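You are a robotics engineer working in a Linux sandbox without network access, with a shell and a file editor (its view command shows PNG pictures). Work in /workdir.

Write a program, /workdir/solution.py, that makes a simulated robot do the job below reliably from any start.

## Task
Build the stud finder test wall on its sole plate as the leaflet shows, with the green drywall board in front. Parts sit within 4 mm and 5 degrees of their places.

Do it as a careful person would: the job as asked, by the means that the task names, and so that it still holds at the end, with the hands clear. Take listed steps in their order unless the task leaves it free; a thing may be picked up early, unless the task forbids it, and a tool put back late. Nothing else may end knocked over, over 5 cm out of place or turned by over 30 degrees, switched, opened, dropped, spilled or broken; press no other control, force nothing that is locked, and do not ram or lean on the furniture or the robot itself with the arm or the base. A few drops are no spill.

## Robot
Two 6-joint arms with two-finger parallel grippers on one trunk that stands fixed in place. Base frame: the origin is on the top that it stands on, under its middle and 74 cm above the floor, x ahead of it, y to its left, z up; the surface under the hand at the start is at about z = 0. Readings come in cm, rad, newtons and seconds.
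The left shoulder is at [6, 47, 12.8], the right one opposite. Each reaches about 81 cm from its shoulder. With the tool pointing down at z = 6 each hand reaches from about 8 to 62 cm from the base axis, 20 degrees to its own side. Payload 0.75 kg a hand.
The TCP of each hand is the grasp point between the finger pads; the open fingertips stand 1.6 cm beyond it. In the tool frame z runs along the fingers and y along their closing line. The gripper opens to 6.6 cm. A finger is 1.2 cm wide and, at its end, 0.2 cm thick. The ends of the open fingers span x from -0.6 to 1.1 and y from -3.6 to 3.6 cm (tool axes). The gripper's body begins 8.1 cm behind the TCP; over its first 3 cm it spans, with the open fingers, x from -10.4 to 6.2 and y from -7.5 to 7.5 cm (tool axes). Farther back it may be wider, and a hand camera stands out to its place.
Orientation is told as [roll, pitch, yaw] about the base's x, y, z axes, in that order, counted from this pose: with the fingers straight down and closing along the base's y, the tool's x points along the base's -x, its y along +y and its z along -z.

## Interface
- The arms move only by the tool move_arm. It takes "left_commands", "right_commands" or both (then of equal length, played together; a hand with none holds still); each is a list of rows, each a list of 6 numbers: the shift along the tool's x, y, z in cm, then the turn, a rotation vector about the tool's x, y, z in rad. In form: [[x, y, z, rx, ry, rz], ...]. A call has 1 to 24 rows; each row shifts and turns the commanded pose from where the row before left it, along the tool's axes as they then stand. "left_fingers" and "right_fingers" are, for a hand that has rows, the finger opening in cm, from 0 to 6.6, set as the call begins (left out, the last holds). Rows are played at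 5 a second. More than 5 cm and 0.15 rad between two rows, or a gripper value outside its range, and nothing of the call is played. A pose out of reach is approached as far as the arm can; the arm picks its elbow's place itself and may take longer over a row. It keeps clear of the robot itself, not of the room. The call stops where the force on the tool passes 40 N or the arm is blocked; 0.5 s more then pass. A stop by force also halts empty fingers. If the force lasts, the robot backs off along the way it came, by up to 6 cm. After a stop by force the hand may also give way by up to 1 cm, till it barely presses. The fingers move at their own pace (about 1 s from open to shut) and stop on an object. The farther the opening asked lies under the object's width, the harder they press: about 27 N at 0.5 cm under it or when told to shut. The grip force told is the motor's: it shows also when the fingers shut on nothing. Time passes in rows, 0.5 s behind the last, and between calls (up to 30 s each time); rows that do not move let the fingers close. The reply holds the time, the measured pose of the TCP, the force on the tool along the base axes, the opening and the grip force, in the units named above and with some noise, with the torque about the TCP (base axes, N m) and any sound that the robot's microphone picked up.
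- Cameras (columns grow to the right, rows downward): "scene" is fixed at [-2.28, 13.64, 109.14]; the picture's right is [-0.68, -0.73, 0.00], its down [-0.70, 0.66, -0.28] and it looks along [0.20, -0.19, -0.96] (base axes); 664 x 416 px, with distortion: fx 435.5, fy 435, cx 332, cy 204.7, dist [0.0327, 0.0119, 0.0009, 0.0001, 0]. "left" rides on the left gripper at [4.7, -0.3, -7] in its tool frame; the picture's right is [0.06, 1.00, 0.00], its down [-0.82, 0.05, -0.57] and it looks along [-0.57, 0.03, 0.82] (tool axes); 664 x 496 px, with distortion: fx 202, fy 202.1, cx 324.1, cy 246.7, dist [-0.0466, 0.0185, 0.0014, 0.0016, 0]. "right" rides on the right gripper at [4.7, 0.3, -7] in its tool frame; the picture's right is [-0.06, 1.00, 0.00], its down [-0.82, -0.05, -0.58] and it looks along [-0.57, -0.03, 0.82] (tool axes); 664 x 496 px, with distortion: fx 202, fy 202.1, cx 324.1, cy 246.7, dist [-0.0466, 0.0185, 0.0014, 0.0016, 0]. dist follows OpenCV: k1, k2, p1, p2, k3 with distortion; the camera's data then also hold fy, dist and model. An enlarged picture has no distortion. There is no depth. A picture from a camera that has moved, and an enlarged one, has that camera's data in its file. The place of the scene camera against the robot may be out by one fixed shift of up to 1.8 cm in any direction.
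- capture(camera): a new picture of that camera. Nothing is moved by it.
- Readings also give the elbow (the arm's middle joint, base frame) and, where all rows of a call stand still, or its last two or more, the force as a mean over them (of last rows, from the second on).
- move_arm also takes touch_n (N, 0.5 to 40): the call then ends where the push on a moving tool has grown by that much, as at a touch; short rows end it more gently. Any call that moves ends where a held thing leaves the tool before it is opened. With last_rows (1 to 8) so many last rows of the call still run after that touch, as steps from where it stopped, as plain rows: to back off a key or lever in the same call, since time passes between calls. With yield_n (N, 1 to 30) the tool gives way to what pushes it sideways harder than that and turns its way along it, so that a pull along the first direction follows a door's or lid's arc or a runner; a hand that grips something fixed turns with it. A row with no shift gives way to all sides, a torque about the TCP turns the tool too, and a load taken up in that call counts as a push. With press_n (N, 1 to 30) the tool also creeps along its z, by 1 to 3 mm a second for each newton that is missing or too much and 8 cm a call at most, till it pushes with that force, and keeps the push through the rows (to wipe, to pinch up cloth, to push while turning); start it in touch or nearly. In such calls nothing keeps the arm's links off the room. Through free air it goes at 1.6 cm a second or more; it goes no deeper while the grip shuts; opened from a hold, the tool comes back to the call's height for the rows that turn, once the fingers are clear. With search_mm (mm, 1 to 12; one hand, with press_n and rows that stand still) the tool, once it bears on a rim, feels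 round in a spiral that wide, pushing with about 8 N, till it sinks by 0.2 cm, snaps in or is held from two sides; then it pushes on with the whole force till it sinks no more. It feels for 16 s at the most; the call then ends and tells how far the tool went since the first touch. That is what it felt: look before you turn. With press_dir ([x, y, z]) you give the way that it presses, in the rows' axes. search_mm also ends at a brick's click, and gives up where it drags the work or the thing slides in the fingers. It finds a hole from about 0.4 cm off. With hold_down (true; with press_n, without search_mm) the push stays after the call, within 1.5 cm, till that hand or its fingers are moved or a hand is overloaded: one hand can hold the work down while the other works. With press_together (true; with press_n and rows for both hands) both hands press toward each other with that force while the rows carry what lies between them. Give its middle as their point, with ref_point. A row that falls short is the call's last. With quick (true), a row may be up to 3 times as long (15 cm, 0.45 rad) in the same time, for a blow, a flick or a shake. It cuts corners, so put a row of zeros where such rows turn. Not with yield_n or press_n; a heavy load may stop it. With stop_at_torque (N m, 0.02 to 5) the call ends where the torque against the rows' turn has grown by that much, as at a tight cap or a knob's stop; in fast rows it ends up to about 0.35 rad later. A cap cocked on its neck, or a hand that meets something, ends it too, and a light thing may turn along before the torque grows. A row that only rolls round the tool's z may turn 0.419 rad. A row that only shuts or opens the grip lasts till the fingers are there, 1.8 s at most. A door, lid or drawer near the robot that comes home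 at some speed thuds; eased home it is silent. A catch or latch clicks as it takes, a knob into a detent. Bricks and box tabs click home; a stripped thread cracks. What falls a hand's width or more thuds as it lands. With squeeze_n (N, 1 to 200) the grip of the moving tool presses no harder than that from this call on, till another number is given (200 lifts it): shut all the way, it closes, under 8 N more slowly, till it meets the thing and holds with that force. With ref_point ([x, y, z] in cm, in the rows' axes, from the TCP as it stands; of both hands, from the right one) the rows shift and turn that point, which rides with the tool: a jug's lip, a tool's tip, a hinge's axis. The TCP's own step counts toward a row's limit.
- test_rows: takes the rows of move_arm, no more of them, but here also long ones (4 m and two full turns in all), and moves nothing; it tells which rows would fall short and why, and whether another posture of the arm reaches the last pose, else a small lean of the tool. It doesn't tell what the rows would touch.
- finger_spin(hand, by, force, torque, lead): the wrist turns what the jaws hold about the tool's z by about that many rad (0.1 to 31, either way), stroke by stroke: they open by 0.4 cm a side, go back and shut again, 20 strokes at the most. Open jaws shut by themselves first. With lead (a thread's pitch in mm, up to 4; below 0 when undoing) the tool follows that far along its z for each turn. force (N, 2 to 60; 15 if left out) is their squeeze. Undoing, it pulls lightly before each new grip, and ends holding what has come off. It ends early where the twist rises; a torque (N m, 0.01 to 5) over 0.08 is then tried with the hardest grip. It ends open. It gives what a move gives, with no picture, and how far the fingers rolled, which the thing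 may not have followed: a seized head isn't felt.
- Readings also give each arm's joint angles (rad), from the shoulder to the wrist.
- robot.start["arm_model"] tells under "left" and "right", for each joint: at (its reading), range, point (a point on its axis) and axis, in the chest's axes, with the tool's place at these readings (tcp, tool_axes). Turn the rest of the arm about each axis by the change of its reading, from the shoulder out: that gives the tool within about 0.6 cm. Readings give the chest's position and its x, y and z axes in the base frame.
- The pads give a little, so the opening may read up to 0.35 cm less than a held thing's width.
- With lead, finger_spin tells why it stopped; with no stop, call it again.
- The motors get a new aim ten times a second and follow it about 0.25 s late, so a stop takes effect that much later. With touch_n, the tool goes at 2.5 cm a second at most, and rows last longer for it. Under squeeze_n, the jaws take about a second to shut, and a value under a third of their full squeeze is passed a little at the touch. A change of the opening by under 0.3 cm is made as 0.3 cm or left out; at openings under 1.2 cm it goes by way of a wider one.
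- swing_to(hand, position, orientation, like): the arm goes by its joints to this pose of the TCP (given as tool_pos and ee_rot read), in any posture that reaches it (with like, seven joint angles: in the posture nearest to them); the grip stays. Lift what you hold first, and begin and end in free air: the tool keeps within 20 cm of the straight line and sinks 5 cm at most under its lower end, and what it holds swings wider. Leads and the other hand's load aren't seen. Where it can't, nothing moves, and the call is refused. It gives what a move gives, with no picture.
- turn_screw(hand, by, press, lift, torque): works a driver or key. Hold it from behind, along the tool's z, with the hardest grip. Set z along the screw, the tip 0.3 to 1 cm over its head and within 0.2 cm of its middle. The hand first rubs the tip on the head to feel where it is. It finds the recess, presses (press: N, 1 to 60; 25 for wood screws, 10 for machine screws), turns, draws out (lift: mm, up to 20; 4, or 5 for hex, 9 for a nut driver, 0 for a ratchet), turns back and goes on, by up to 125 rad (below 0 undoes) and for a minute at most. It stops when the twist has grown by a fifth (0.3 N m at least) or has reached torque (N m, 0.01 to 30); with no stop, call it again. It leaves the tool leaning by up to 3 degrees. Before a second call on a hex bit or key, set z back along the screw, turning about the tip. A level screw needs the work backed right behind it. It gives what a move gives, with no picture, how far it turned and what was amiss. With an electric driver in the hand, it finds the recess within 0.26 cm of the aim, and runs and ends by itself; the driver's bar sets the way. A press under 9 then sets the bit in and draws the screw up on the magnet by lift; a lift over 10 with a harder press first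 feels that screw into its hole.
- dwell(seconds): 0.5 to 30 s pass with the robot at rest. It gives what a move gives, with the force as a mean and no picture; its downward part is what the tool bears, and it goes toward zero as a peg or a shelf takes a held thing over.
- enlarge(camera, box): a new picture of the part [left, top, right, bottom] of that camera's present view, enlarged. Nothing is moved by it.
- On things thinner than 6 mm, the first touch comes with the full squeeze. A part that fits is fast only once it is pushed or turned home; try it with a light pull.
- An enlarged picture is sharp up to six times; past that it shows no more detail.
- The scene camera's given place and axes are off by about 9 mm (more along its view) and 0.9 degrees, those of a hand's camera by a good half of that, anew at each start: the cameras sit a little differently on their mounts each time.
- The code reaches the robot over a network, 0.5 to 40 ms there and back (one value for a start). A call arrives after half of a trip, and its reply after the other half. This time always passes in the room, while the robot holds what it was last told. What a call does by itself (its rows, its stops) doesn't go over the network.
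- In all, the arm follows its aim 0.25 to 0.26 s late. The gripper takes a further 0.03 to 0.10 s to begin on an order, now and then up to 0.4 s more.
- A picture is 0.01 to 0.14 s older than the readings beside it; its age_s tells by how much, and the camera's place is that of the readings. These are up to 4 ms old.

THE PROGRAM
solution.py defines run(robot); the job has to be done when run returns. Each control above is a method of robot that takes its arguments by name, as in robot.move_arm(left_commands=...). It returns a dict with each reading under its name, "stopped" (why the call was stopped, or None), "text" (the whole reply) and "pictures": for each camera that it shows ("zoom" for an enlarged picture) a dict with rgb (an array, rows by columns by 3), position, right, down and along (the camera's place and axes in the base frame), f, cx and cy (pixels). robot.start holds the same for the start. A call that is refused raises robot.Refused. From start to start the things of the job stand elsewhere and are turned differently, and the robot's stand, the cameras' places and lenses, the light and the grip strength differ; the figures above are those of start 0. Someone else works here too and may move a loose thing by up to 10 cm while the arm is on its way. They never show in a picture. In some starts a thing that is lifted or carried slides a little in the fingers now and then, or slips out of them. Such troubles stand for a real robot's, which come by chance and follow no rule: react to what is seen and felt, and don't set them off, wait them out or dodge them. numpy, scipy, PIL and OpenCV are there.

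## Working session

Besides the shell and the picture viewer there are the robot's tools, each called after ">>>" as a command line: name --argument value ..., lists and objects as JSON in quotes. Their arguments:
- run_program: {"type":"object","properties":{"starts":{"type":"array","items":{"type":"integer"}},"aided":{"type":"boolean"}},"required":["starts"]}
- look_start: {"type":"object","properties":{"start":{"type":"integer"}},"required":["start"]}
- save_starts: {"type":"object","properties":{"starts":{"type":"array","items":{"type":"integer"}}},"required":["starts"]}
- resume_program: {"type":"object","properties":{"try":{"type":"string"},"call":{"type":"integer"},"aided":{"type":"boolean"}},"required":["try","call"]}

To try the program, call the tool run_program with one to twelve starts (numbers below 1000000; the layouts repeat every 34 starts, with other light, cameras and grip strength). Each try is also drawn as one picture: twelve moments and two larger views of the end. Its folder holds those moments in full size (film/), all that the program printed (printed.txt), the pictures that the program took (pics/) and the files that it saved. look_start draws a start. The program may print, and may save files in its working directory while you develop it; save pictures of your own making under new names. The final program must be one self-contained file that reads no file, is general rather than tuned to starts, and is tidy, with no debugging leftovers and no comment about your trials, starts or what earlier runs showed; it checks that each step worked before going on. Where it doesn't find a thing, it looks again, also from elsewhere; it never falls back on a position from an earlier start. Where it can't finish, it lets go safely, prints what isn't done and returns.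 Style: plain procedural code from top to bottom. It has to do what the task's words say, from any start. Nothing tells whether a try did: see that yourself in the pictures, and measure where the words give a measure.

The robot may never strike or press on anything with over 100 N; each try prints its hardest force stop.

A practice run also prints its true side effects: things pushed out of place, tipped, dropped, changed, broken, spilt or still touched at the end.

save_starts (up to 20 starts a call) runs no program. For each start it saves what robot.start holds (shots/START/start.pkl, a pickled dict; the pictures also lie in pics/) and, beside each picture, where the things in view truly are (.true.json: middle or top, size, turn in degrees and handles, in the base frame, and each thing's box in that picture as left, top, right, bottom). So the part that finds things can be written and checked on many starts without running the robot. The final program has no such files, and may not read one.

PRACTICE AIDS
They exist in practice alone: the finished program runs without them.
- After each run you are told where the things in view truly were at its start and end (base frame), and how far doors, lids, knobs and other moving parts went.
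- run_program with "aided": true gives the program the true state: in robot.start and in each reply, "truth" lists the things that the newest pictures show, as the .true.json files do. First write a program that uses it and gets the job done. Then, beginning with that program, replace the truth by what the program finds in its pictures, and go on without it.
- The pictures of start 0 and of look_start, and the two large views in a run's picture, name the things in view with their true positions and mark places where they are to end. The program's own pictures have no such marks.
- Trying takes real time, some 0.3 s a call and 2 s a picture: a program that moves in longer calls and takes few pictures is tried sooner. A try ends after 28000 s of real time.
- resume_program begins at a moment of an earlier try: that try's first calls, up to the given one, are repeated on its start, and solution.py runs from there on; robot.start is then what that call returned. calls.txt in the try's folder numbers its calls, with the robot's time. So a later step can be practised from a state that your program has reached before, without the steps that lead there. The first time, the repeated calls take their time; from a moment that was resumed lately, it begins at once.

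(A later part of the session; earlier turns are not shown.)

```bash
cd /workdir && cat src/10_head.py src/20_shapes.py src/40_arms.py
```

```text
"""Build the stud finder test wall on its sole plate.

The parts are found by matching edge models in the hand cameras' pictures.  The sole plate is
screwed down, so each picture of it also tells how far that arm's readings are from the truth.
Lengths are in cm, angles in rad, and poses are 4 x 4 matrices in the robot's base frame.
"""
import contextlib
import functools
import itertools

import cv2
import numpy as np
from scipy.spatial.transform import Rotation

DEG = np.pi / 180
HANDS = ("left", "right")
SIDE = {"left": 1, "right": -1}
OTHER = {"left": "right", "right": "left"}

# The arms: link lengths, the crook of the upper arm, and each joint's range.
SHOULDERS = {"left": (6, 47, 12.8), "right": (6, -47, 12.8)}
UPPER_ARM, FOREARM, WRIST, CROOK = 30.585, 30.0, 19.97, 0.196
LOWEST = np.array([-2.4, -1.7, CROOK + 0.16, -2.2, 0.22, -2.95])
HIGHEST = np.array([2.4, 1.17, 2.95, 2.2, 2.12, 2.95])
DOWN = np.diag([-1.0, 1.0, -1.0, 1.0])
PAD = np.array([0.38, 0.0, 0.9])
WIDE_OPEN = 6.6

# The ways in which a part can slide between the pads: along x and z, and about y.
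SLIDES = np.array([1, 0, 1, 0, 1, 0])

# The room at either side of the robot's middle, and of the sole plate in the middle of its bench.
ELBOW_ROOM, BENCH = 60.5, 73

# The kit.  The sole plate's x runs from the copper end to the blue end, and its y to the back.
FLOOR, SOLE_TOP, WALL_TOP = 1.2, 3.2, 14.3
STUD_X, SHOULDER_Z, SLOT_Y = 10.8, 11.3, 3.2
COPPER_X, WHITE_X, BLUE_X = -5.4, 3.8, 7.4

# Heights above its seat at which a part meets an opening, and the height at which it is let go.
GATES = {"stud": (2.0,), "plate": (2.0,), "pipe": (13.1, 2.0), "board": (2.0,)}
RELEASE = {"stud": 0.0, "plate": 0.0, "pipe": 0.7, "board": 1.3}
OVERHEAD = 18.5

# How much wider than a part the fingers open when it is in the wall.
EASE = {"stud": 1.6, "plate": 1.6, "pipe": 0.9, "board": 0.5}

# How closely a part is lined up over an opening, and how far past the rim it is then aimed.
AIM = {"stud": 0.07, "plate": 0.13, "pipe": 0.035, "board": 0.09}
PRESS = {"stud": 0.7, "plate": 0.7, "pipe": 0.55, "board": 0.65}

# How far off the pose of a part may be: in the fingers (tool frame), let go over its seat,
# down in its seat, and once it has been measured there.
GRIP_SPREAD = np.array([0.3, 0.06, 0.3, 0.6 * DEG, 4 * DEG, 0.6 * DEG])
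SEAT_SPREAD = np.array([0.15, 0.15, 0.4, 2 * DEG, 2 * DEG, 1 * DEG])
SNUG_SPREAD = np.array([0.04, 0.04, 0.01, 2 * DEG, 2 * DEG, 0.5 * DEG])
WALL_SPREAD = np.array([0.05, 0.05, 0.02, 0.3 * DEG, 0.3 * DEG, 0.3 * DEG])

# Rounds of places from which to look over the table: degrees inward, radius, height and lean.
ROUNDS = ([(75, 26, 33, -2), (52, 25, 34, 7), (28, 31, 34, 6), (-5, 17, 33, 0), (22, 20, 34, 3)],
          [(88, 20, 32, 0), (62, 36, 32, 8), (40, 38, 32, 8), (8, 28, 33, 0), (45, 14, 33, 0)],
          [(70, 14, 31, 0), (50, 29, 30, 0), (15, 12, 31, 0), (-20, 13, 31, 0)])

# Colours as log(red / green) and log(blue / green), then the spread of each.
COLOURS = {
    "pine": (0.215, -0.335, 0.07, 0.11),
    "steel": (0.0, 0.0, 0.05, 0.05),
    "copper": (0.6, -0.66, 0.13, 0.24),
    "white": (0.045, -0.055, 0.045, 0.055),
    "blue": (-0.38, 0.44, 0.22, 0.17),
    "plywood": (0.345, -0.46, 0.07, 0.12),
    "green": (-0.085, -0.14, 0.04, 0.05),
}


class Trouble(Exception):
    """A step did not go as planned."""


# ---------------------------------------------------------------- poses

def pose(rotation=np.eye(3), position=(0, 0, 0)):
    T = np.eye(4)
    T[:3, :3], T[:3, 3] = rotation, position
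    return T


def turn(*vector):
    return cv2.Rodrigues(np.array(vector, float))[0]


def shift(*position):
    return pose(position=position)


def spin(axis, angle):
    """Turns about the x, y or z axis (0, 1, 2) by each of the angles."""
    T = np.zeros(np.shape(angle) + (4, 4)) + np.eye(4)
    a, b = (axis + 1) % 3, (axis + 2) % 3
    T[..., a, a] = T[..., b, b] = np.cos(angle)
    T[..., a, b], T[..., b, a] = -np.sin(angle), np.sin(angle)
    return T


def flat(x, y, z, yaw):
    return pose(turn(0, 0, yaw), (x, y, z))


def twist(v):
    return pose(turn(*v[3:]), v[:3])


def untwist(T):
    return np.r_[T[:3, 3], Rotation.from_matrix(T[:3, :3]).as_rotvec()]


def inverse(T):
    return pose(T[:3, :3].T, -T[:3, :3].T @ T[:3, 3])


def apply(T, points):
    if T.ndim == 2:
        return np.asarray(points, float) @ T[:3, :3].T + T[:3, 3]
    return np.asarray(points, float) @ np.swapaxes(T[..., :3, :3], -1, -2) + T[..., None, :3, 3]


def raised(T, height):
    return shift(0, 0, height) @ T


def unit(v):
    return v / (np.linalg.norm(v, axis=-1, keepdims=True) + 1e-12)


def yaw_of(T):
    return np.arctan2(T[1, 0], T[0, 0])


def wrap(angle):
    return (angle + np.pi) % (2 * np.pi) - np.pi


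# ---------------------------------------------------------------- shapes
# A shape has "edges", "skin" (points on its surface, with normals) and solid "boxes" (middle and
# half size).  An edge sample is a row: point, tangent, the normals of the two faces that meet
# there, a radius (for a pipe's outline) and a flag: 1 if it is darker on its left, and -1 if it
# only shows as an outline.

def line(a, b, normal, other, step, dark=0, radius=0.0):
    a, b = np.array(a, float), np.array(b, float)
    length = np.linalg.norm(b - a)
    count = max(2, round(length / step))
    margin = min(0.12 / length, 0.2)
    along = margin + (1 - 2 * margin) * (np.arange(count) + 0.5) / count
    rest = np.r_[(b - a) / length, normal, other, radius, dark]
    return np.c_[a + np.outer(along, b - a), np.tile(rest, (count, 1))]


def outline(corners, step):
    """A dark patch or a pocket's rim; its corners run anticlockwise as seen from outside."""
    corners = np.array(corners, float)
    normal = unit(np.cross(corners[1] - corners[0], corners[2] - corners[1]))
    return np.vstack([line(corners[i - 1], corners[i], normal, normal, step, 1) for i in range(4)])


def rectangle(x, y, z, length, width):
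    return np.array([(x + a * length / 2, y + b * width / 2, z)
                     for a, b in ((-1, -1), (1, -1), (1, 1), (-1, 1))])


def ring(x, z, radius, facing, hole=False):
    angle = np.arange(20) * np.pi / 10
    out = np.c_[np.cos(angle), np.sin(angle), 0 * angle]
    normal = np.tile((0, 0, facing), (len(angle), 1))
    return np.c_[radius * out + (x, 0, z), np.cross((0, 0, 1), out), normal,
                 normal if hole else out, 0 * angle, 0 * angle + hole]


def block(low, high, step, rims=(-1, 1)):
    """Edges of the solid between two level rectangles, with the rims at its bottom and top."""
    sides = [unit(np.cross(low[i] - low[i - 1], high[i] - low[i])) for i in range(4)]
    edges = [line(low[i], high[i], sides[i], sides[(i + 1) % 4], step) for i in range(4)]
    for facing in rims:
        rim = high if facing > 0 else low
        edges += [line(rim[i - 1], rim[i], (0, 0, facing), sides[i], min(step, 0.7))
                  for i in range(4)]
    return np.vstack(edges)


def cuboid(length, width, bottom, top, step, rims=(-1, 1)):
    return block(rectangle(0, 0, bottom, length, width), rectangle(0, 0, top, length, width),
                 step, rims)


def box_skin(middle, half, counts):
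    rows = []
    for axis, side in itertools.product(range(3), (-1, 1)):
        ticks = [[side] if i == axis else (2 * np.arange(n) + 1) / n - 1
                 for i, n in enumerate(counts)]
        rows += [np.r_[middle + np.multiply(half, p), side * np.eye(3)[axis]]
                 for p in itertools.product(*ticks)]
    return np.array(rows)


def sole_shape():
    pockets = [(x, 0, 2.7, 3.9) for x in (-STUD_X, 0, STUD_X)]
    pockets += [(COPPER_X, 0, 1.88, 1.88), (WHITE_X, 0, 2.77, 2.77), (BLUE_X, 0, 1.88, 1.88)]
    pockets += [(0, y, 24.2, 1.04) for y in (-SLOT_Y, SLOT_Y)]
    edges = [outline(rectangle(x, y, SOLE_TOP, a, b), 0.7) for x, y, a, b in pockets]
    edges.append(outline(rectangle(0, 0, SOLE_TOP, 28, 10), 0.7) * np.r_[np.ones(13), 0])
    skin = [(x, y, SOLE_TOP, 0, 0, 1) for x in np.linspace(-13, 13, 10) for y in (-4.4, 4.4)]
    skin += [(x, 0, SOLE_TOP, 0, 0, 1) for x in (-13.2, -8.6, -7.4, -3.6, -2.3, 13.2)]
    return dict(kind="sole", colour="pine", edges=np.vstack(edges), skin=np.array(skin),
                boxes=[((0, 0, SOLE_TOP / 2), (14, 5, SOLE_TOP / 2))])


def stud_shape(colour):
    edges = [cuboid(2.6, 3.8, 0.24, SHOULDER_Z, 0.6), cuboid(1.6, 2.2, SHOULDER_Z, 12.9, 0.4, [1]),
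             block(rectangle(0, 0, 12.9, 1.6, 2.2), rectangle(0, 0, 13.3, 1.12, 1.72), 0.4, [1])]
    body = ((0, 0, SHOULDER_Z / 2), (1.3, 1.9, SHOULDER_Z / 2))
    return dict(kind="stud", colour=colour, edges=np.vstack(edges),
                skin=box_skin(*body, (2, 2, 6)), boxes=[body, ((0, 0, 12.3), (0.8, 1.1, 0.6))])


def plate_shape():
    edges = [cuboid(26, 4.6, 0, 1.8, 0.7)]
    edges += [outline(rectangle(x, 0, 1.8, 1.75, 2.38), 0.5) for x in (-STUD_X, 0, STUD_X)]
    edges += [ring(x, 1.8, radius, 1, hole=True)
              for x, radius in ((COPPER_X, 0.89), (WHITE_X, 1.345), (BLUE_X, 0.89))]
    skin = [(x, y, 1.8, 0, 0, 1) for x in np.linspace(-12.4, 12.4, 10) for y in (-1.8, 1.8)]
    skin += [(x, 0, 1.8, 0, 0, 1) for x in (-8.8, -7.5, -3.6, -2)]
    return dict(kind="plate", colour="pine", edges=np.vstack(edges), skin=np.array(skin),
                boxes=[((0, 0, 0.9), (13, 2.3, 0.9))])


def pipe_shape(colour, radius, bore):
    none = (0, 0, 0)
    edges = [line((0, 0, 0), (0, 0, 15.8), none, none, 0.6, 0, r) for r in (-radius, radius)]
    edges += [ring(0, 0, radius, -1), ring(0, 15.8, radius, 1), ring(0, 15.8, bore, 1, hole=True)]
    skin = [(0, 0, z, 0, 0, 0) for z in np.linspace(3.5, 14.5, 16)]
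    return dict(kind="pipe", colour=colour, edges=np.vstack(edges), skin=np.array(skin),
                boxes=[((0, 0, 7.9), (radius, radius, 7.9))])


def board_shape(colour):
    body = ((0, 0, 6.5), (12, 0.45, 6.3))
    bevel = block(rectangle(0, 0, 12.8, 24, 0.9), rectangle(0, 0, 13, 23.77, 0.67), 0.5)
    bevel[bevel[:, 2] > 12.99, 13] = -1
    return dict(kind="board", colour=colour, skin=box_skin(*body, (8, 1, 4)), boxes=[body],
                edges=np.vstack([cuboid(24, 0.9, 0.2, 12.8, 0.5, [-1]), bevel]))


def leaflet_shape():
    corners = np.array([(-21, -9.65, 0), (21, -9.65, 0), (21, 3.75, 26.5), (-21, 3.75, 26.5)])
    edges = outline(corners, 1.5) * np.r_[np.ones(13), 0]
    middle = corners.mean(0)
    skin = np.c_[middle + 0.96 * (edges[::2, :3] - middle), edges[::2, 6:9]]
    boxes = [((0, 0.253 * z, z + 1.1), (21, 9.65 - 0.253 * z, 1.1)) for z in np.arange(12) * 2.2]
    return dict(kind="leaflet", colour="white", edges=edges, skin=skin, boxes=boxes)


@functools.cache
def kit():
    """The shapes of the loose things."""
    return {"leaflet": leaflet_shape(), "top plate": plate_shape(),
            "drywall board": board_shape("green"), "plywood board": board_shape("plywood"),
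            "pine stud 1": stud_shape("pine"), "pine stud 2": stud_shape("pine"),
            "copper pipe": pipe_shape("copper", 0.8, 0.68), "blue conduit": pipe_shape("blue", 0.8, 0.62),
            "white pipe": pipe_shape("white", 1.225, 1.0), "steel stud": stud_shape("steel")}


def solid(T, *spans):
    """A thing that is only an obstacle; each span is its x, y and z from and to."""
    spans = np.reshape(spans, (-1, 3, 2))
    return dict(T=T, shape=dict(boxes=[(span.mean(1), np.ptp(span, axis=1) / 2) for span in spans]))


def hand_solid(T, opening):
    spans = [(-10.4, 6.2, -7.5, 7.5, -13, -8.1), (-3.3, 3.3, -3.3, 3.3, -23, -13),
             (3.9, 5.5, -1.1, 1.1, -8.1, -6.8)]
    for left, right, thick, back, front in ((-0.3, 1.1, 0.45, 0.5, 1.55), (-0.6, 1.4, 0.95, -1, 0.5),
                                            (-1, 1.8, 1.45, -2.5, -1), (-1.4, 2.2, 1.95, -4, -2.5),
                                            (-1.6, 2.2, 2.9, -6, -4), (-2, 2.6, 3.5, -8.1, -6)):
        spans += [(left, right, side * opening / 2, side * (opening / 2 + thick), back, front)
                  for side in (-1, 1)]
    return solid(T, *spans)


FINGER = dict(tip=(0.93, 0.0, 1.54), heel=(-0.17, 0.03, 1.52), outer=(0.92, 0.19, 1.54),
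              knee=(2.18, 1.93, -3.96), inner=(-1.38, 0.19, -4.09))


def finger_points(opening, side):
    """Corners of a finger's outline in the tool frame."""
    return {name: np.array((x, side * (opening / 2 + y), z)) for name, (x, y, z) in FINGER.items()}


def fingers_shape(opening):
    edges, none = [], (0, 0, 0)
    for side in (-1, 1):
        p = finger_points(opening, side)
        pieces = [(p["knee"], p["outer"], 0.25), (p["tip"], p["heel"], 0.12),
                  (p["heel"], p["inner"], 0.25),
                  (p["knee"] + (0, side * 1.0, 0), p["knee"] + (0, side * 0.2, 0), 0.15)]
        edges += [line(*(a, b)[::side], none, none, step, 1) for a, b, step in pieces]
    return dict(kind="fingers", edges=np.vstack(edges), boxes=[])


# ---------------------------------------------------------------- arms
# An arm is a dict with its joint readings "q" and the joints last commanded, "aim".  Its "errors"
# lead from the readings to the truth: a twist of the base, a lasting offset and a passing slack
# for each joint, and a twist of the tool.  They are estimated by a Kalman filter.

SLACK = np.array([0.25, 0.3, 0.3, 0.35, 0.35, 0.35]) * DEG


def new_arm(hand):
    spread = np.r_[1.8, 1.8, 0.3, np.array([0.3, 0.3, 2.0, 0.8, 0.8, 1.0, 3.0, 2.5, 2.5]) * DEG, SLACK,
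                   0.15, 0.1, 0.2, np.full(3, 0.6 * DEG)]
    return dict(hand=hand, errors=np.zeros(24), cov=np.diag(spread ** 2), q=None, aim=None,
                play=np.zeros(6), in_step=False)


def links(hand, q):
    """Poses of the upper arm, the forearm and the tool at joint angles q."""
    upper = shift(*SHOULDERS[hand]) @ spin(2, q[..., 0]) @ spin(1, q[..., 1] + CROOK)
    fore = upper @ shift(0, 0, UPPER_ARM) @ spin(1, q[..., 2] - CROOK)
    wrist = fore @ shift(0, 0, FOREARM) @ spin(2, q[..., 3]) @ spin(1, q[..., 4])
    return upper, fore, wrist @ spin(2, q[..., 5]) @ shift(0, 0, WRIST)


def solve(hand, T):
    """Joint angles, with the elbow up, that put the tool at T."""
    x, y, z = np.moveaxis(T[..., :3, 3] - WRIST * T[..., :3, 2] - SHOULDERS[hand], -1, 0)
    waist, reach = np.arctan2(y, x), np.sqrt(x * x + y * y + z * z)
    upper, fore = (np.arccos(z / reach) + sign * np.arccos(
        np.clip((a * a + reach ** 2 - b * b) / (2 * a * reach), -1, 1))
        for sign, a, b in ((-1, UPPER_ARM, FOREARM), (1, FOREARM, UPPER_ARM)))
    W = spin(1, -fore) @ spin(2, -waist) @ T
    return np.stack([waist, upper - CROOK, fore - upper + CROOK, np.arctan2(W[..., 1, 2], W[..., 0, 2]),
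                     np.arccos(W[..., 2, 2].clip(-1, 1)), np.arctan2(W[..., 2, 1], -W[..., 2, 0])], -1)


def true_links(arm, q, errors=None):
    errors = arm["errors"] if errors is None else errors
    upper, fore, tool = links(arm["hand"], q + errors[6:12] + errors[12:18])
    base = twist(errors[:6])
    return base @ upper, base @ fore, base @ tool @ twist(errors[18:])


def tool_of(arm):
    return true_links(arm, arm["q"])[2]


def joints_for(arm, T):
    """The readings at which the tool truly is at T; not a number where it cannot get there."""
    errors = arm["errors"]
    true = solve(arm["hand"], inverse(twist(errors[:6])) @ T @ inverse(twist(errors[18:])))
    q = true - errors[6:12] - errors[12:18]
    within = ((q > LOWEST) & (q < HIGHEST)).all(-1) & (true[..., 2] > LOWEST[2])
    return np.where(within[..., None], q, np.nan)


def droop(q):
    """How far the arm's weight pulls each joint past its aim."""
    upper, fore = np.sin(q[..., 1] + CROOK), np.sin(q[..., 1] + q[..., 2])
    none = 0 * upper
    return np.stack([none, 0.15 + 0.78 * upper + 0.63 * fore, 0.6 * fore, none, none, none], -1) * DEG


def friction(q):
    """How far each joint's aim has to lead before it moves; the shoulder's grows with its load."""
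    return np.array([0.3, 0.06, 0.38, 0, 0, 0.14]) * DEG + (0, 0.58, 0, 0, 0, 0) * abs(droop(q))


def gap_to_base(arm, q):
    """How far the hand is from where the robot would halt it, short of that arm's own base."""
    corners = [(x, y, -9.5) for x, wide in ((3, 7.5), (-3, 7.5), (6.2, 2), (-5, 0)) for y in (-wide, wide)]
    points = apply(links(arm["hand"], q)[2], corners) - SHOULDERS[arm["hand"]]
    radius, height = np.linalg.norm(points[..., :2], axis=-1), points[..., 2]
    return np.maximum(radius - 10.4 + 0.3 * np.maximum(height + 0.8, 0), height - 8.2).min(-1)


def take_reading(arm, q):
    """Note new readings; the further the joints went, the less of their old slack is left."""
    if arm["q"] is not None:
        kept = np.exp(-np.abs(q - arm["q"]).sum() / 1.2)
        arm["errors"][12:18] *= kept
        arm["cov"][12:18] *= kept
        arm["cov"][:, 12:18] *= kept
        arm["cov"][12:18, 12:18] += np.diag((1 - kept ** 2) * SLACK ** 2)
    arm["q"] = q


def sensitivity(arm, q):
    """How the tool's true pose at q changes with each of the arm's errors."""
    back = inverse(true_links(arm, q)[2])
    return np.array([untwist(back @ true_links(arm, q, arm["errors"] + 1e-5 * e)[2]) / 1e-5
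                     for e in np.eye(24)]).T


def expect(arm, view):
    """Give a view the pose at which the arm's errors put it, and that pose's covariance."""
    view["slopes"] = sensitivity(arm, view["q"])
    view["T"] = view["prior"] = true_links(arm, view["q"])[2]
    view["cov"] = view["slopes"] @ arm["cov"] @ view["slopes"].T
    view["cov"] += np.diag(np.square([0.01] * 3 + [0.03 * DEG] * 3))


def learn(arm, view):
    """Correct the arm's errors by what the fit of a view has shown."""
    gain = arm["cov"] @ view["slopes"].T @ np.linalg.inv(view["cov"])
    arm["errors"] += gain @ untwist(inverse(view["prior"]) @ view["T"])
    arm["cov"] -= gain @ (view["cov"] - view["fitted"]) @ gain.T
    arm["cov"] = (arm["cov"] + arm["cov"].T) / 2
    arm["cov"][12:18, 12:18] += np.eye(6) * (0.06 * DEG) ** 2
    for _ in range(2):
        arm["errors"] += gain @ untwist(inverse(true_links(arm, view["q"])[2]) @ view["T"])


def arm_solids(arm, q=None, opening=None):
    upper, fore, tool = true_links(arm, arm["q"] if q is None else q)
    return [solid(upper, (-8, 3, -4.5, 4.5, -3, UPPER_ARM + 3)),
            solid(fore, (-3.3, 3.3, -3.5, 3.5, -3, FOREARM + 2)),
            hand_solid(tool, arm["opening"] if opening is None else opening)]


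# ---------------------------------------------------------------- moving
# The world is a dict with the "robot", its "arms" and the "things" that have been found.

def ask(world, control, **arguments):
    try:
        return getattr(world["robot"], control)(**arguments)
    except world["robot"].Refused as refusal:
        raise Trouble(f"{control} was refused: {refusal}")


def read_tool(reply, hand):
    rotation = Rotation.from_euler("xyz", reply[hand + "_ee_rot"]).as_matrix()
    return pose(rotation, reply[hand + "_tool_pos"]) @ DOWN


def note(world, reply):
    for hand, arm in world["arms"].items():
        take_reading(arm, solve(hand, read_tool(reply, hand)))
        arm.update(opening=reply[hand + "_opening"], posture=list(reply[hand + "_joint angles"]))
    for thing in world["things"].values():
        if thing.get("hand"):
            thing["T"] = tool_of(world["arms"][thing["hand"]]) @ thing["grip"]


def rows_of(hand, aims):
    """The rows that lead from the first joint aim through the others."""
    poses = links(hand, np.array(aims))[2]
    return [untwist(inverse(a) @ b).tolist() for a, b in zip(poses, poses[1:])]


def play(world, hand, aims, opening=None):
    """Send the hand through a list of joint aims."""
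    arm = world["arms"][hand]
    aims = [arm["aim"], *aims]
    sizes = np.linalg.norm(np.reshape(rows_of(hand, aims), (-1, 2, 3)), axis=2) / (4.5, 0.135)
    aims = np.vstack([np.linspace(a, b, int(size.max()) + 2)[1:] for a, b, size in zip(aims, aims[1:], sizes)])
    fingers = {} if opening is None else {hand + "_fingers": float(min(opening, WIDE_OPEN))}
    lag = arm["aim"] - arm["q"]
    for batch in np.split(aims, range(24, len(aims), 24)):
        reply = ask(world, "move_arm", **{hand + "_commands": rows_of(hand, [arm["aim"], *batch])}, **fingers)
        note(world, reply)
        trouble = reply["stopped"] or "out of reach" in reply["text"] and "out of reach"
        arm["aim"] = batch[-1]
        if trouble:
            arm.update(aim=arm["q"] - droop(arm["q"]), play=np.zeros(6), in_step=False)
        for name, thing in world["things"].items():
            if thing.get("hand") == hand and (arm["opening"] < thing["width"] - 0.45 or "left the tool" in reply["text"]):
                del thing["hand"]
                raise Trouble(f"the {name} slipped out of the fingers")
        if trouble:
            raise Trouble(f"the {hand} arm was stopped: {trouble}")
    band = friction(arm["q"])
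    arm["play"] = np.clip(arm["play"] + arm["aim"] - arm["q"] - lag, -band, band)


def rest(world, hand, rows=1, opening=None):
    play(world, hand, [world["arms"][hand]["aim"]] * rows, opening)


def swing(world, hand, q):
    """Go by the joints to a pose nearby, which sets the command afresh."""
    arm, T = world["arms"][hand], links(hand, q)[2]
    angles = Rotation.from_matrix((T @ DOWN)[:3, :3]).as_euler("xyz")
    reply = ask(world, "swing_to", hand=hand, position=T[:3, 3].tolist(), orientation=angles.tolist(),
                like=arm["posture"])
    note(world, reply)
    arm.update(aim=q, play=np.zeros(6), in_step=not reply["stopped"])


def pace(hand, path, step):
    """Aims along a path of joint angles, about step cm apart, that start and stop gently."""
    places = links(hand, path)[2][:, :3, 3]
    lengths = np.maximum(np.linalg.norm(np.diff(places, axis=0), axis=1),
                         32 * np.abs(np.diff(path, axis=0)).sum(1) / 1.4)
    along = np.r_[0, np.cumsum(lengths + 1e-9)]
    count = int(along[-1] / step + 1.9 * min(1, along[-1] / step)) + 1
    speed = np.minimum(np.minimum(np.arange(count), np.arange(count)[::-1]) + 1, 3)
    marks = along[-1] * np.cumsum(speed) / speed.sum()
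    return np.stack([np.interp(marks, along, joint) for joint in path.T], 1)


def between(A, B, count):
    """Poses on the straight way from A to B."""
    move = untwist(inverse(A) @ B)
    return np.array([A @ twist(move * share) for share in np.linspace(0, 1, count)])


def follow(world, hand, path, step):
    """Take the joints along a path.  Each is first taken through its dead band, and none sets out
    far ahead of where it is, so that whatever is in the way is only pressed lightly."""
    arm = world["arms"][hand]
    if np.isnan(path).any():
        raise Trouble(f"the {hand} arm cannot reach")
    way, band = path[-1] - arm["q"], friction(arm["q"])
    lead = np.where(abs(way) > 0.07 * DEG, np.sign(way) * band - arm["play"], 0)
    most = band + 0.8 * DEG
    lead = np.clip(arm["aim"] + lead - arm["q"] + droop(arm["q"]), -most, most)
    aims = pace(hand, np.vstack([arm["q"], path]), step)
    aims = aims - droop(aims) + lead
    play(world, hand, np.vstack([aims, aims[-1]]))


def glide(world, hand, T, step=1.0):
    """Move the tool straight to T."""
    arm = world["arms"][hand]
    follow(world, hand, joints_for(arm, between(tool_of(arm), T, 8)[1:]), step)


def nod(arm, q, points, depth):
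    """Joints that lower points on the tool by the shoulder alone, which strays least from its line."""
    point = apply(true_links(arm, q)[2], points).mean(0)
    return q + np.eye(6)[1] * depth / np.linalg.norm(point[:2] - SHOULDERS[arm["hand"]][:2])


def trim(arm, T, points):
    """Joints that bring points on the tool near to where T puts them, without bending the wrist,
    which only moves in jerks."""
    def error(q):
        tool = true_links(arm, q)[2]
        return np.r_[(apply(tool, points) - apply(T, points)).ravel(), 2 * untwist(inverse(T) @ tool)[3:]]

    smooth = np.eye(6)[[0, 1, 2, 5]]
    slopes = np.array([error(arm["q"] + 1e-4 * joint) - error(arm["q"]) for joint in smooth]).T / 1e-4
    return arm["q"] - np.linalg.lstsq(slopes, error(arm["q"]), rcond=None)[0] @ smooth


def miss(arm, q, T, points):
    """How far points on the tool are from where T puts them: sideways and in height."""
    error = apply(true_links(arm, q)[2], points) - apply(T, points)
    return np.array([np.linalg.norm(error[:, :2], axis=1).max(), abs(error[:, 2]).max()])


def settle(world, hand, T, sideways, height, points=(PAD,), tries=5, step=1.5):
    """Go to T, and correct till the points are that near; the demand eases with each try."""
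    arm = world["arms"][hand]
    for attempt in range(tries):
        allowed, off = np.array([sideways, height]) * (1 + attempt / tries), miss(arm, arm["q"], T, points)
        if (off < allowed).all():
            return
        q = trim(arm, T, points)
        askew = np.linalg.norm(untwist(inverse(T) @ true_links(arm, q)[2])[3:])
        if off.max() < 1.2 and askew < 1.2 * DEG and (miss(arm, q, T, points) < 0.6 * allowed).all():
            follow(world, hand, q[None], step)
        else:
            glide(world, hand, T, step)
```

```bash
cd /workdir && cat src/50_paths.py src/70_planning.py
```

```text
# ---------------------------------------------------------------- paths

def surface(boxes, spacing):
    """Points on the faces of boxes."""
    points = []
    for middle, half in boxes:
        marks = [np.linspace(-1, 1, int(np.ceil(2 * abs(h) / spacing)) + 1) for h in half]
        lattice = np.array(list(itertools.product(*marks)))
        points.append(middle + lattice[(abs(lattice) == 1).any(1)] * half)
    return np.vstack(points)


def room(world):
    """The table; the post and a wall at either side of the bench; and the arms' bases."""
    sole = world["things"].get("sole plate")
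    left, right = (side * max(ELBOW_ROOM, BENCH + side * sole["T"][1, 3] if sole else 0)
                   for side in (1, -1))
    bases = [solid(twist(arm["errors"][:6]) @ shift(*SHOULDERS[hand][:2], 0),
                   (-18, 10, -10, 10, 0, 2.5), (-14, 5.5, -5.5, 5.5, 0, 16))
             for hand, arm in world["arms"].items()]
    return [solid(np.eye(4), (-99, 99, -99, 99, -99, 0)),
            solid(np.eye(4), (-99, 99, left, 199, 0, 99), (-99, 99, -199, right, 0, 99),
                  (-6, 6, -6, 6, 0, 7), (-16, 3, -3, 3, 0, 60), (-25, 3, -10, 10, 50, 80))] + bases


def obstacles(world, hand, without=(), more=()):
    """Boxes for the room, the other arm, and the things that this hand does not hold."""
    things = [thing for name, thing in world["things"].items()
              if name not in without and thing.get("hand") != hand]
    return solids(things + room(world) + arm_solids(world["arms"][OTHER[hand]]) + list(more))


def outline_of_hand(world, hand, opening):
    """Points on the hand and on what it holds, in the tool frame."""
    points = [surface(hand_solid(None, opening)["shape"]["boxes"], 2.4)]
    points += [apply(thing["grip"], surface(thing["shape"]["boxes"], 2.0))
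               for thing in world["things"].values() if thing.get("hand") == hand]
    return np.vstack(points)


def distances(boxes, points):
    """The distance of each point from the nearest of the boxes; below zero within one."""
    middle = (points.min(0) + points.max(0)) / 2
    away = np.linalg.norm(np.maximum(abs(apply(boxes[0], middle[None])) - boxes[1], 0), axis=-1)[:, 0]
    near = away <= max(away.min(), np.linalg.norm(points - middle, axis=1).max() + 9)
    outside = abs(apply(boxes[0][near], points)) - boxes[1][near]
    return (np.linalg.norm(np.maximum(outside, 0), axis=-1) + np.minimum(outside.max(-1), 0)).min(0)


def clearance(arm, q, points, boxes):
    """The gap between the boxes and the arm with the points on its hand, at readings q."""
    upper, fore, tool = true_links(arm, q)
    bones = np.vstack([apply(upper, [(-2, 0, z) for z in (16, 21, 26, 31)]),
                       apply(fore, [(0, 0, z) for z in range(4, 31, 4)])])
    return min(distances(boxes, apply(tool, points)).min(), distances(boxes, bones).min() - 4,
               3 * gap_to_base(arm, q))


def bearings(hand, T):
    """A tool pose as azimuth, radius and height about the shoulder, then yaw, lean and tilt."""
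    x, y = T[:2, 3] - SHOULDERS[hand][:2]
    yaw, pitch, tilt = Rotation.from_matrix((T @ DOWN)[:3, :3]).as_euler("ZYX")
    azimuth = np.arctan2(y, x)
    return np.array([azimuth, np.hypot(x, y), T[2, 3], wrap(yaw - azimuth), -pitch, tilt])


def from_bearings(hand, u):
    azimuth, radius, height, yaw, lean, tilt = np.moveaxis(np.asarray(u, float), -1, 0)
    T = spin(2, azimuth + yaw) @ spin(1, -lean) @ spin(0, tilt) @ DOWN
    T[..., :3, 3] = np.stack([radius * np.cos(azimuth), radius * np.sin(azimuth), height], -1)
    T[..., :2, 3] += SHOULDERS[hand][:2]
    return T


def span(a, b):
    return np.linalg.norm((b - a) * (45, 1, 1, 12, 15, 15), axis=-1)


def route(world, hand, goal, opening, gap):
    """Legs of joint angles that take the tool to a goal which has at least that gap around it."""
    arm = world["arms"][hand]
    boxes, points = obstacles(world, hand), outline_of_hand(world, hand, opening)
    ends = np.array([bearings(hand, tool_of(arm)), bearings(hand, goal)])
    end_joints = [arm["q"], joints_for(arm, goal)]
    if np.isnan(end_joints[1]).any():
        raise Trouble(f"the {hand} arm cannot reach")
    end_gaps = np.array([clearance(arm, q, points, boxes) for q in end_joints])
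    if end_gaps[1] < gap:
        raise Trouble(f"no room for the {hand} arm")

    def leg(a, b, margin):
        """The joints from a to b, if the gaps on the way keep to the margin or widen towards it."""
        u = np.linspace(a, b, int(span(a, b) / 2) + 3)
        path = joints_for(arm, from_bearings(hand, u))
        path[span(u, ends[0]) < 1e-6] = arm["q"]
        if np.isnan(path[[0, -1]]).any():
            return None
        if not (abs(np.diff(path, axis=0)) < 0.3).all():
            path = np.linspace(path[0], path[-1], len(u))
        needed = np.minimum(margin, (end_gaps - 0.25 + 0.07 * margin * span(u[:, None], ends)).min(1))
        order = np.argsort(np.arange(len(u)) * 0.618 % 1)
        return path if all(clearance(arm, path[i], points, boxes) >= needed[i] for i in order) else None

    random = np.random.default_rng(0)
    for margin in (4.0, 2.5, 1.2):
        direct = leg(*ends, margin)
        if direct is not None:
            return [direct]
        vias = []
        for end, far in (ends, ends[::-1]):
            tries = end + random.uniform((-0.35, -18, -2, -0.3, 0, 0), (0.35, 4, 24, 0.3, 0, 0), (70, 6))
            tries[::2] = end + (tries[::2] - end) * (0.1, 0.6, 1, 0, 0, 0)
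            tries = sorted(tries, key=lambda via: span(end, via) + span(via, far))
            vias.append([end] + [via for via in tries if leg(end, via, margin) is not None][:24])
        ways = [[ends[0], a, b, ends[1]] for a, b in itertools.product(*vias)]
        for way in sorted(ways, key=lambda way: span(np.array(way[1:]), np.array(way[:-1])).sum()):
            if leg(way[1], way[2], margin) is not None:
                legs = [leg(a, b, margin) for a, b in zip(way, way[1:]) if span(a, b) > 1e-6]
                if all(path is not None for path in legs):
                    return legs
    raise Trouble(f"no free way for the {hand} arm")


def travel(world, hand, goal, opening=None, gap=-0.5):
    arm = world["arms"][hand]
    legs = route(world, hand, goal, max(arm["opening"], opening or 0), gap)
    if not arm["in_step"]:
        with contextlib.suppress(Trouble):
            swing(world, hand, arm["q"] - droop(arm["q"]))
    for path in legs:
        aims = pace(hand, np.vstack([arm["aim"], path[1:] - droop(path[1:])]), 3.6)
        play(world, hand, np.vstack([aims] + [aims[-1]] * 2 * (path is legs[-1])), opening)


def station(hand, inward, radius, height, lean):
    """A pose with the hand turned inward, by that many degrees, from straight ahead."""
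    return from_bearings(hand, (-SIDE[hand] * inward * DEG, radius, height, 0, lean * DEG, 0))


def park(world, hand):
    home = station(hand, 22, 20, 34, 3)
    if np.linalg.norm(tool_of(world["arms"][hand])[:3, 3] - home[:3, 3]) > 3:
        travel(world, hand, home, WIDE_OPEN)


# ---------------------------------------------------------------- planning
# A hold is the tool's pose in a part's frame.  A spot is a pose at which the part rests, with the
# heights above it between which the hand has to work.

def holds(kind, fallen):
    """The ways to take a part between the pads, each with a cost; leaning adds to the reach."""
    height, offsets, step = {"stud": (9.8, [0], 90), "pipe": (13.8, [0], 15),
                             "plate": (1.15, ticks(6, 3), 180), "board": (12.2, [-3, 0, 3], 180)}[kind]
    leans, spots = (-12, 0, 10, 20, 28, 36, 44, 52, 62, 72), [(offset, 0) for offset in offsets]
    if fallen:
        leans, spots, step = range(-132, 133, 12), [(0, 0), (0, -3.5), (0, -7)], max(step, 90)
    ways = list(itertools.product(spots, range(0, 360, step), leans))
    poses = [flat(x, 0, height + z, yaw * DEG) @ spin(1, -lean * DEG) @ DOWN @ shift(*-PAD)
             for (x, z), yaw, lean in ways]
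    costs = [np.hypot(*spot) / 5 + (min(abs(lean), 72) / 42) ** 2 for spot, _, lean in ways]
    return np.array(poses), np.array(costs)


def width_in(shape, hold):
    half = shape["boxes"][0][1]
    return 2 * half[int(abs(hold[1, 1]) > 0.7)]


def spread_for(world, name, width):
    """How wide the fingers open to take a part: narrowly if it is in the wall."""
    thing = world["things"][name]
    return min(WIDE_OPEN, width + (2.6 if distance_from_wall(world, thing) > 0 else EASE[thing["shape"]["kind"]]))


def strain(arm, T):
    """A cost for tool poses that grows near the joints' limits; infinite out of reach."""
    q = joints_for(arm, T)
    room = np.minimum(q - LOWEST, HIGHEST - q)
    room = np.concatenate([room, gap_to_base(arm, q)[..., None] / 8], -1)
    cost = 2 * np.exp(-room / 0.1).sum(-1) + 0.2 * q[..., 3] ** 2 + 0.03 * q[..., 5] ** 2
    return np.where(room.min(-1) > 0.04, cost + np.exp((0.6 - q[..., 2]) / 0.25), np.inf)


def crowding(arm, T, points, boxes):
    """A cost for a tool pose that grows as the hand nears the boxes."""
    q, tips = joints_for(arm, T), points[:, 2] > -2.6
    gaps = clearance(arm, q, points[tips], boxes), clearance(arm, q, points[~tips], boxes)
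    if gaps[0] < -0.7 or gaps[1] < -0.3:
        return np.inf
    return max(0, 0.9 - gaps[0]) ** 2 + 0.5 * max(0, 2.0 - gaps[1]) ** 3


def within_reach(world, hand, T):
    """Ask the robot whether it would take the tool to T, and a little nearer to that arm's base."""
    arm = world["arms"][hand]
    goals = joints_for(arm, np.array([T, from_bearings(hand, bearings(hand, T) - (0, 0.8, 0, 0, 0, 0))]))
    q = goals[0 if np.isnan(goals[1]).any() else 1]
    rows = rows_of(hand, np.linspace(arm["aim"], q - droop(q), 9))
    return "last pose" not in ask(world, "test_rows", **{hand + "_commands": rows})["text"]


def seats(world, name):
    """Where a part is to sit in the wall: every pose that will do."""
    seat = world["things"]["sole plate"]["T"] @ shift(*world["places"][name])
    yaws = {"stud": (0, 180), "pipe": range(0, 360, 15)}.get(kit()[name]["kind"], (0,))
    return [seat @ spin(2, yaw * DEG) for yaw in yaws]


def sits(world, name):
    """Whether a part, as last seen, is in its place with a margin."""
    thing = world["things"][name]
    middle = shift(*thing["shape"]["boxes"][0][0])
    errors = np.array([untwist(inverse(seat @ middle) @ thing["T"] @ middle) for seat in seats(world, name)])
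    errors[:, 5] *= thing["shape"]["kind"] != "pipe"
    sizes = np.linalg.norm(errors.reshape(-1, 2, 3), axis=2)
    return bool((sizes < (0.3, 3.5 * DEG)).all(1).any())


def through_hole(world, name, seat):
    """A pipe's seat, tipped to pass through its hole in the top plate as that now lies."""
    hole = apply(inverse(seat) @ world["things"]["top plate"]["T"], (world["places"][name][0], 0, 1.8))
    return seat @ pose(turn(*np.cross((0, 0, 1), unit(hole))))


def laid_flat(thing):
    """The pose of a fallen part flat on its lowest side, with its middle on the z axis."""
    (middle, half), rise = thing["shape"]["boxes"][0], thing["T"][2, :3]
    up = np.sign(rise) * (abs(rise) == abs(rise).max())
    return pose(turn(*np.cross(up, (0, 0, np.pi / 2))), (0, 0, abs(up) @ half)) @ shift(*np.negative(middle))


def relays(world, name):
    """Free places on the table where a part can be set down to be taken anew."""
    thing = world["things"][name]
    shape, kind = thing["shape"], thing["shape"]["kind"]
    turned = [spin(2, yaw * DEG) for yaw in {"stud": range(0, 180, 30), "plate": range(0, 360, 20)}.get(kind, ())]
    if not upright(thing):
        turned += [spin(2, yaw * DEG) @ laid_flat(thing) for yaw in range(0, 360, 30)]
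    if not turned:
        return []
    poses = grid(turned, np.arange(12, 46, 3), ticks(40, 4))
    points = apply(poses, surface(shape["boxes"][:1], 4))
    points[..., 2] = 1.5
    boxes = solids([other for key, other in world["things"].items() if key != name] + room(world)[1:])
    gaps = np.array([distances(boxes, outline).min() for outline in points])
    return list(poses[gaps > (2.0 if kind == "plate" else 3.5)])


def plan(world, name):
    """The cost, hand, hold and spot of a part's next move, and whether that spot is its seat."""
    thing = world["things"][name]
    shape, kind = thing["shape"], thing["shape"]["kind"]
    poses, costs = holds(kind, not upright(thing))
    ends = seats(world, name)
    spots = np.array([thing["T"]] + ends + relays(world, name))
    low, high = np.zeros(len(spots)), np.full(len(spots), 6.0)
    low[1:1 + len(ends)], high[1:1 + len(ends)] = RELEASE[kind], GATES[kind][0] + 2.5
    ways = list(itertools.product(HANDS, poses))
    reaches = np.array([grid([np.eye(4)], [0], [0], heights) @ spots for heights in (low, high)])
    table = np.array([strain(world["arms"][hand], reaches @ hold).mean(0) for hand, hold in ways])
    table += np.tile(costs, 2)[:, None] / 2
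    if kind == "pipe":
        table[np.tile(apply(poses, [PAD])[:, 0, 2] < WALL_TOP - FLOOR, 2), 1:1 + len(ends)] = np.inf
    for failed_hand, failed in world["failures"].get(name, []):
        apart = np.linalg.norm((poses - failed)[:, :3] * (2, 2, 2, 0.25), axis=(1, 2))
        table[[hand == failed_hand for hand, _ in ways], 0] += 0.7 * np.exp(-apart ** 2 / 2)
    checked, scenes = np.zeros(table.shape, bool), {}
    while True:
        first = table[:, :1] + table
        second = table + table[:, 1:1 + len(ends)].min(1, keepdims=True)
        total = first.min(0) + second.min(0) + 2.0
        total[0], total[1:1 + len(ends)] = np.inf, first.min(0)[1:1 + len(ends)]
        spot = total.argmin()
        if np.isinf(total[spot]):
            return np.inf, None
        way, then = first[:, spot].argmin(), second[:, spot].argmin()
        steps = [(way, 0), (way, spot)]
        if spot > len(ends):
            steps += [(then, spot), (then, 1 + table[then, 1:1 + len(ends)].argmin())]
        if all(checked[step] for step in steps):
            hand, hold = ways[way]
            barred = [j for j in (0, spot) if not all(within_reach(world, hand, T @ hold) for T in reaches[:, j])]
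            if not barred:
                return total[spot], (hand, hold, spots[spot], spot <= len(ends))
            table[way, barred] = np.inf
        for i, j in [step for step in steps if not checked[step]]:
            hand, hold = ways[i]
            width = width_in(shape, hold)
            key = hand, width + 1.0 if 0 < j <= len(ends) else spread_for(world, name, width)
            if key not in scenes:
                scenes[key] = outline_of_hand(world, *key), obstacles(world, hand, [name])
            points, boxes = scenes[key]
            tool = raised(spots[j], low[j]) @ hold
            table[i, j] += crowding(world["arms"][hand], tool, points, boxes)
            if distances(solids([dict(thing, T=inverse(hold))]), points[points[:, 2] < -4.1]).min() < 0.7:
                table[i] = np.inf
            checked[i, j] = True


def choose(world, name):
    """The best plan for a part; either end of a fallen pipe may become its top."""
    thing = world["things"][name]
    poses, plans = [thing["T"]], []
    if thing["shape"]["kind"] == "pipe" and not upright(thing):
        poses.append(thing["T"] @ shift(0, 0, 15.8) @ spin(0, np.pi))
    for T in poses:
        thing["T"] = T
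        plans.append((*plan(world, name), T))
    cost, move, thing["T"] = min(plans, key=lambda entry: entry[0])
    if np.isinf(cost):
        raise Trouble(f"no way to bring the {name} to its place")
    return move


def foot_of(shape):
    """The corners of a part's underside; for a pipe, which may turn freely, its middle."""
    half = shape["boxes"][0][1]
    return rectangle(0, 0, 0, 2 * half[0], 2 * half[1]) * (shape["kind"] != "pipe")


def corners_of(thing):
    return apply(thing["T"], surface(thing["shape"]["boxes"], 99))


def wall_of(world, name=None):
    """What stands of the wall, and one more thing."""
    return {key: thing for key, thing in world["things"].items()
            if key in (name, "sole plate") or thing.get("seated")}


def insight(view, thing, wall, blockers):
    """How much a view would tell about a thing's pose against the wall, as an inverse covariance."""
    known = []
    for group in ([thing], wall):
        rows = []
        for member in group:
            others = [other for other in wall + [thing] if other is not member] + blockers
            _, X, along = edges_in_view(view, member, others)
            slope = np.c_[-along[:, 1], along[:, 0]] / X[:, 2:]
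            T = inverse(thing["T"]) @ camera_of(view)
            gradient = np.c_[slope, -(slope * X[:, :2]).sum(1) / X[:, 2]] @ T[:3, :3].T
            rows.append(np.c_[gradient, np.cross(apply(T, X), gradient)])
        known.append(np.vstack(rows).T @ np.vstack(rows) * 150 ** 2 + 1e-3 * np.eye(6))
    return known[0] @ np.linalg.solve(known[0] + known[1], known[1])


def vantages(world, hand, name, T):
    """Poses, best first, from which the free hand sees how a part at T stands to the wall."""
    arm, holder = world["arms"][hand], world["arms"][OTHER[hand]]
    thing, wall = dict(world["things"][name], T=T), list(wall_of(world).values())
    wall = [member for member in wall if member is not world["things"][name]]
    blockers = [other for key, other in world["things"].items() if key not in wall_of(world, name)]
    known, solid_arm = np.diag(1 / np.square([0.3] * 3 + [2 * DEG] * 3)), []
    if thing.get("hand"):
        view = dict(blank_view(holder), T=T @ inverse(thing["grip"]))
        known = known + insight(view, thing, wall, blockers)
        solid_arm = arm_solids(holder, joints_for(holder, view["T"]))
    work = T[:3, 3] + (0, 0, 2)
    toward = np.arctan2(*(SHOULDERS[hand] - work)[1::-1])
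    poses = []
    for azimuth, elevation, distance, below in itertools.product(
            toward + ticks(80 * DEG, 16 * DEG), (22, 34, 48), (25, 32, 41), (12, 35, 55)):
        facing = spin(2, azimuth + np.pi) @ spin(1, (elevation - 90) * DEG) @ DOWN
        eye = work - distance * facing[:3, 2]
        poses.append(shift(*eye) @ facing @ spin(1, below * DEG) @ shift(*-arm["mount"][:3, 3]))
    poses = np.array(poses)
    costs = strain(arm, poses) / 2 + np.linalg.norm(poses[:, :3, 3] - tool_of(arm)[:3, 3], axis=1) / 150
    view, points = blank_view(arm), outline_of_hand(world, hand, WIDE_OPEN)
    clutter = solid(shift(*world["things"]["sole plate"]["T"][:3, 3]), (24, 99, -99, 99, 0, 13))
    boxes = obstacles(world, hand, more=solid_arm + [thing, clutter])
    levers = np.array([np.c_[np.eye(3), np.cross(np.eye(3), p).T][:2] for p in foot_of(thing["shape"])])
    for i in np.flatnonzero(costs < 2.5):
        if poses[i, 2, 3] < 9 or clearance(arm, joints_for(arm, poses[i]), points, boxes) < 4.5:
            costs[i] = np.inf
            continue
        cov = np.linalg.inv(known + insight(dict(view, T=poses[i]), thing, wall, blockers + solid_arm))
        costs[i] += np.log(np.trace(levers @ cov @ np.swapaxes(levers, 1, 2), axis1=1, axis2=2).max()) - 9
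    return poses[np.argsort(costs)[:np.sum(costs < 0)]]
```

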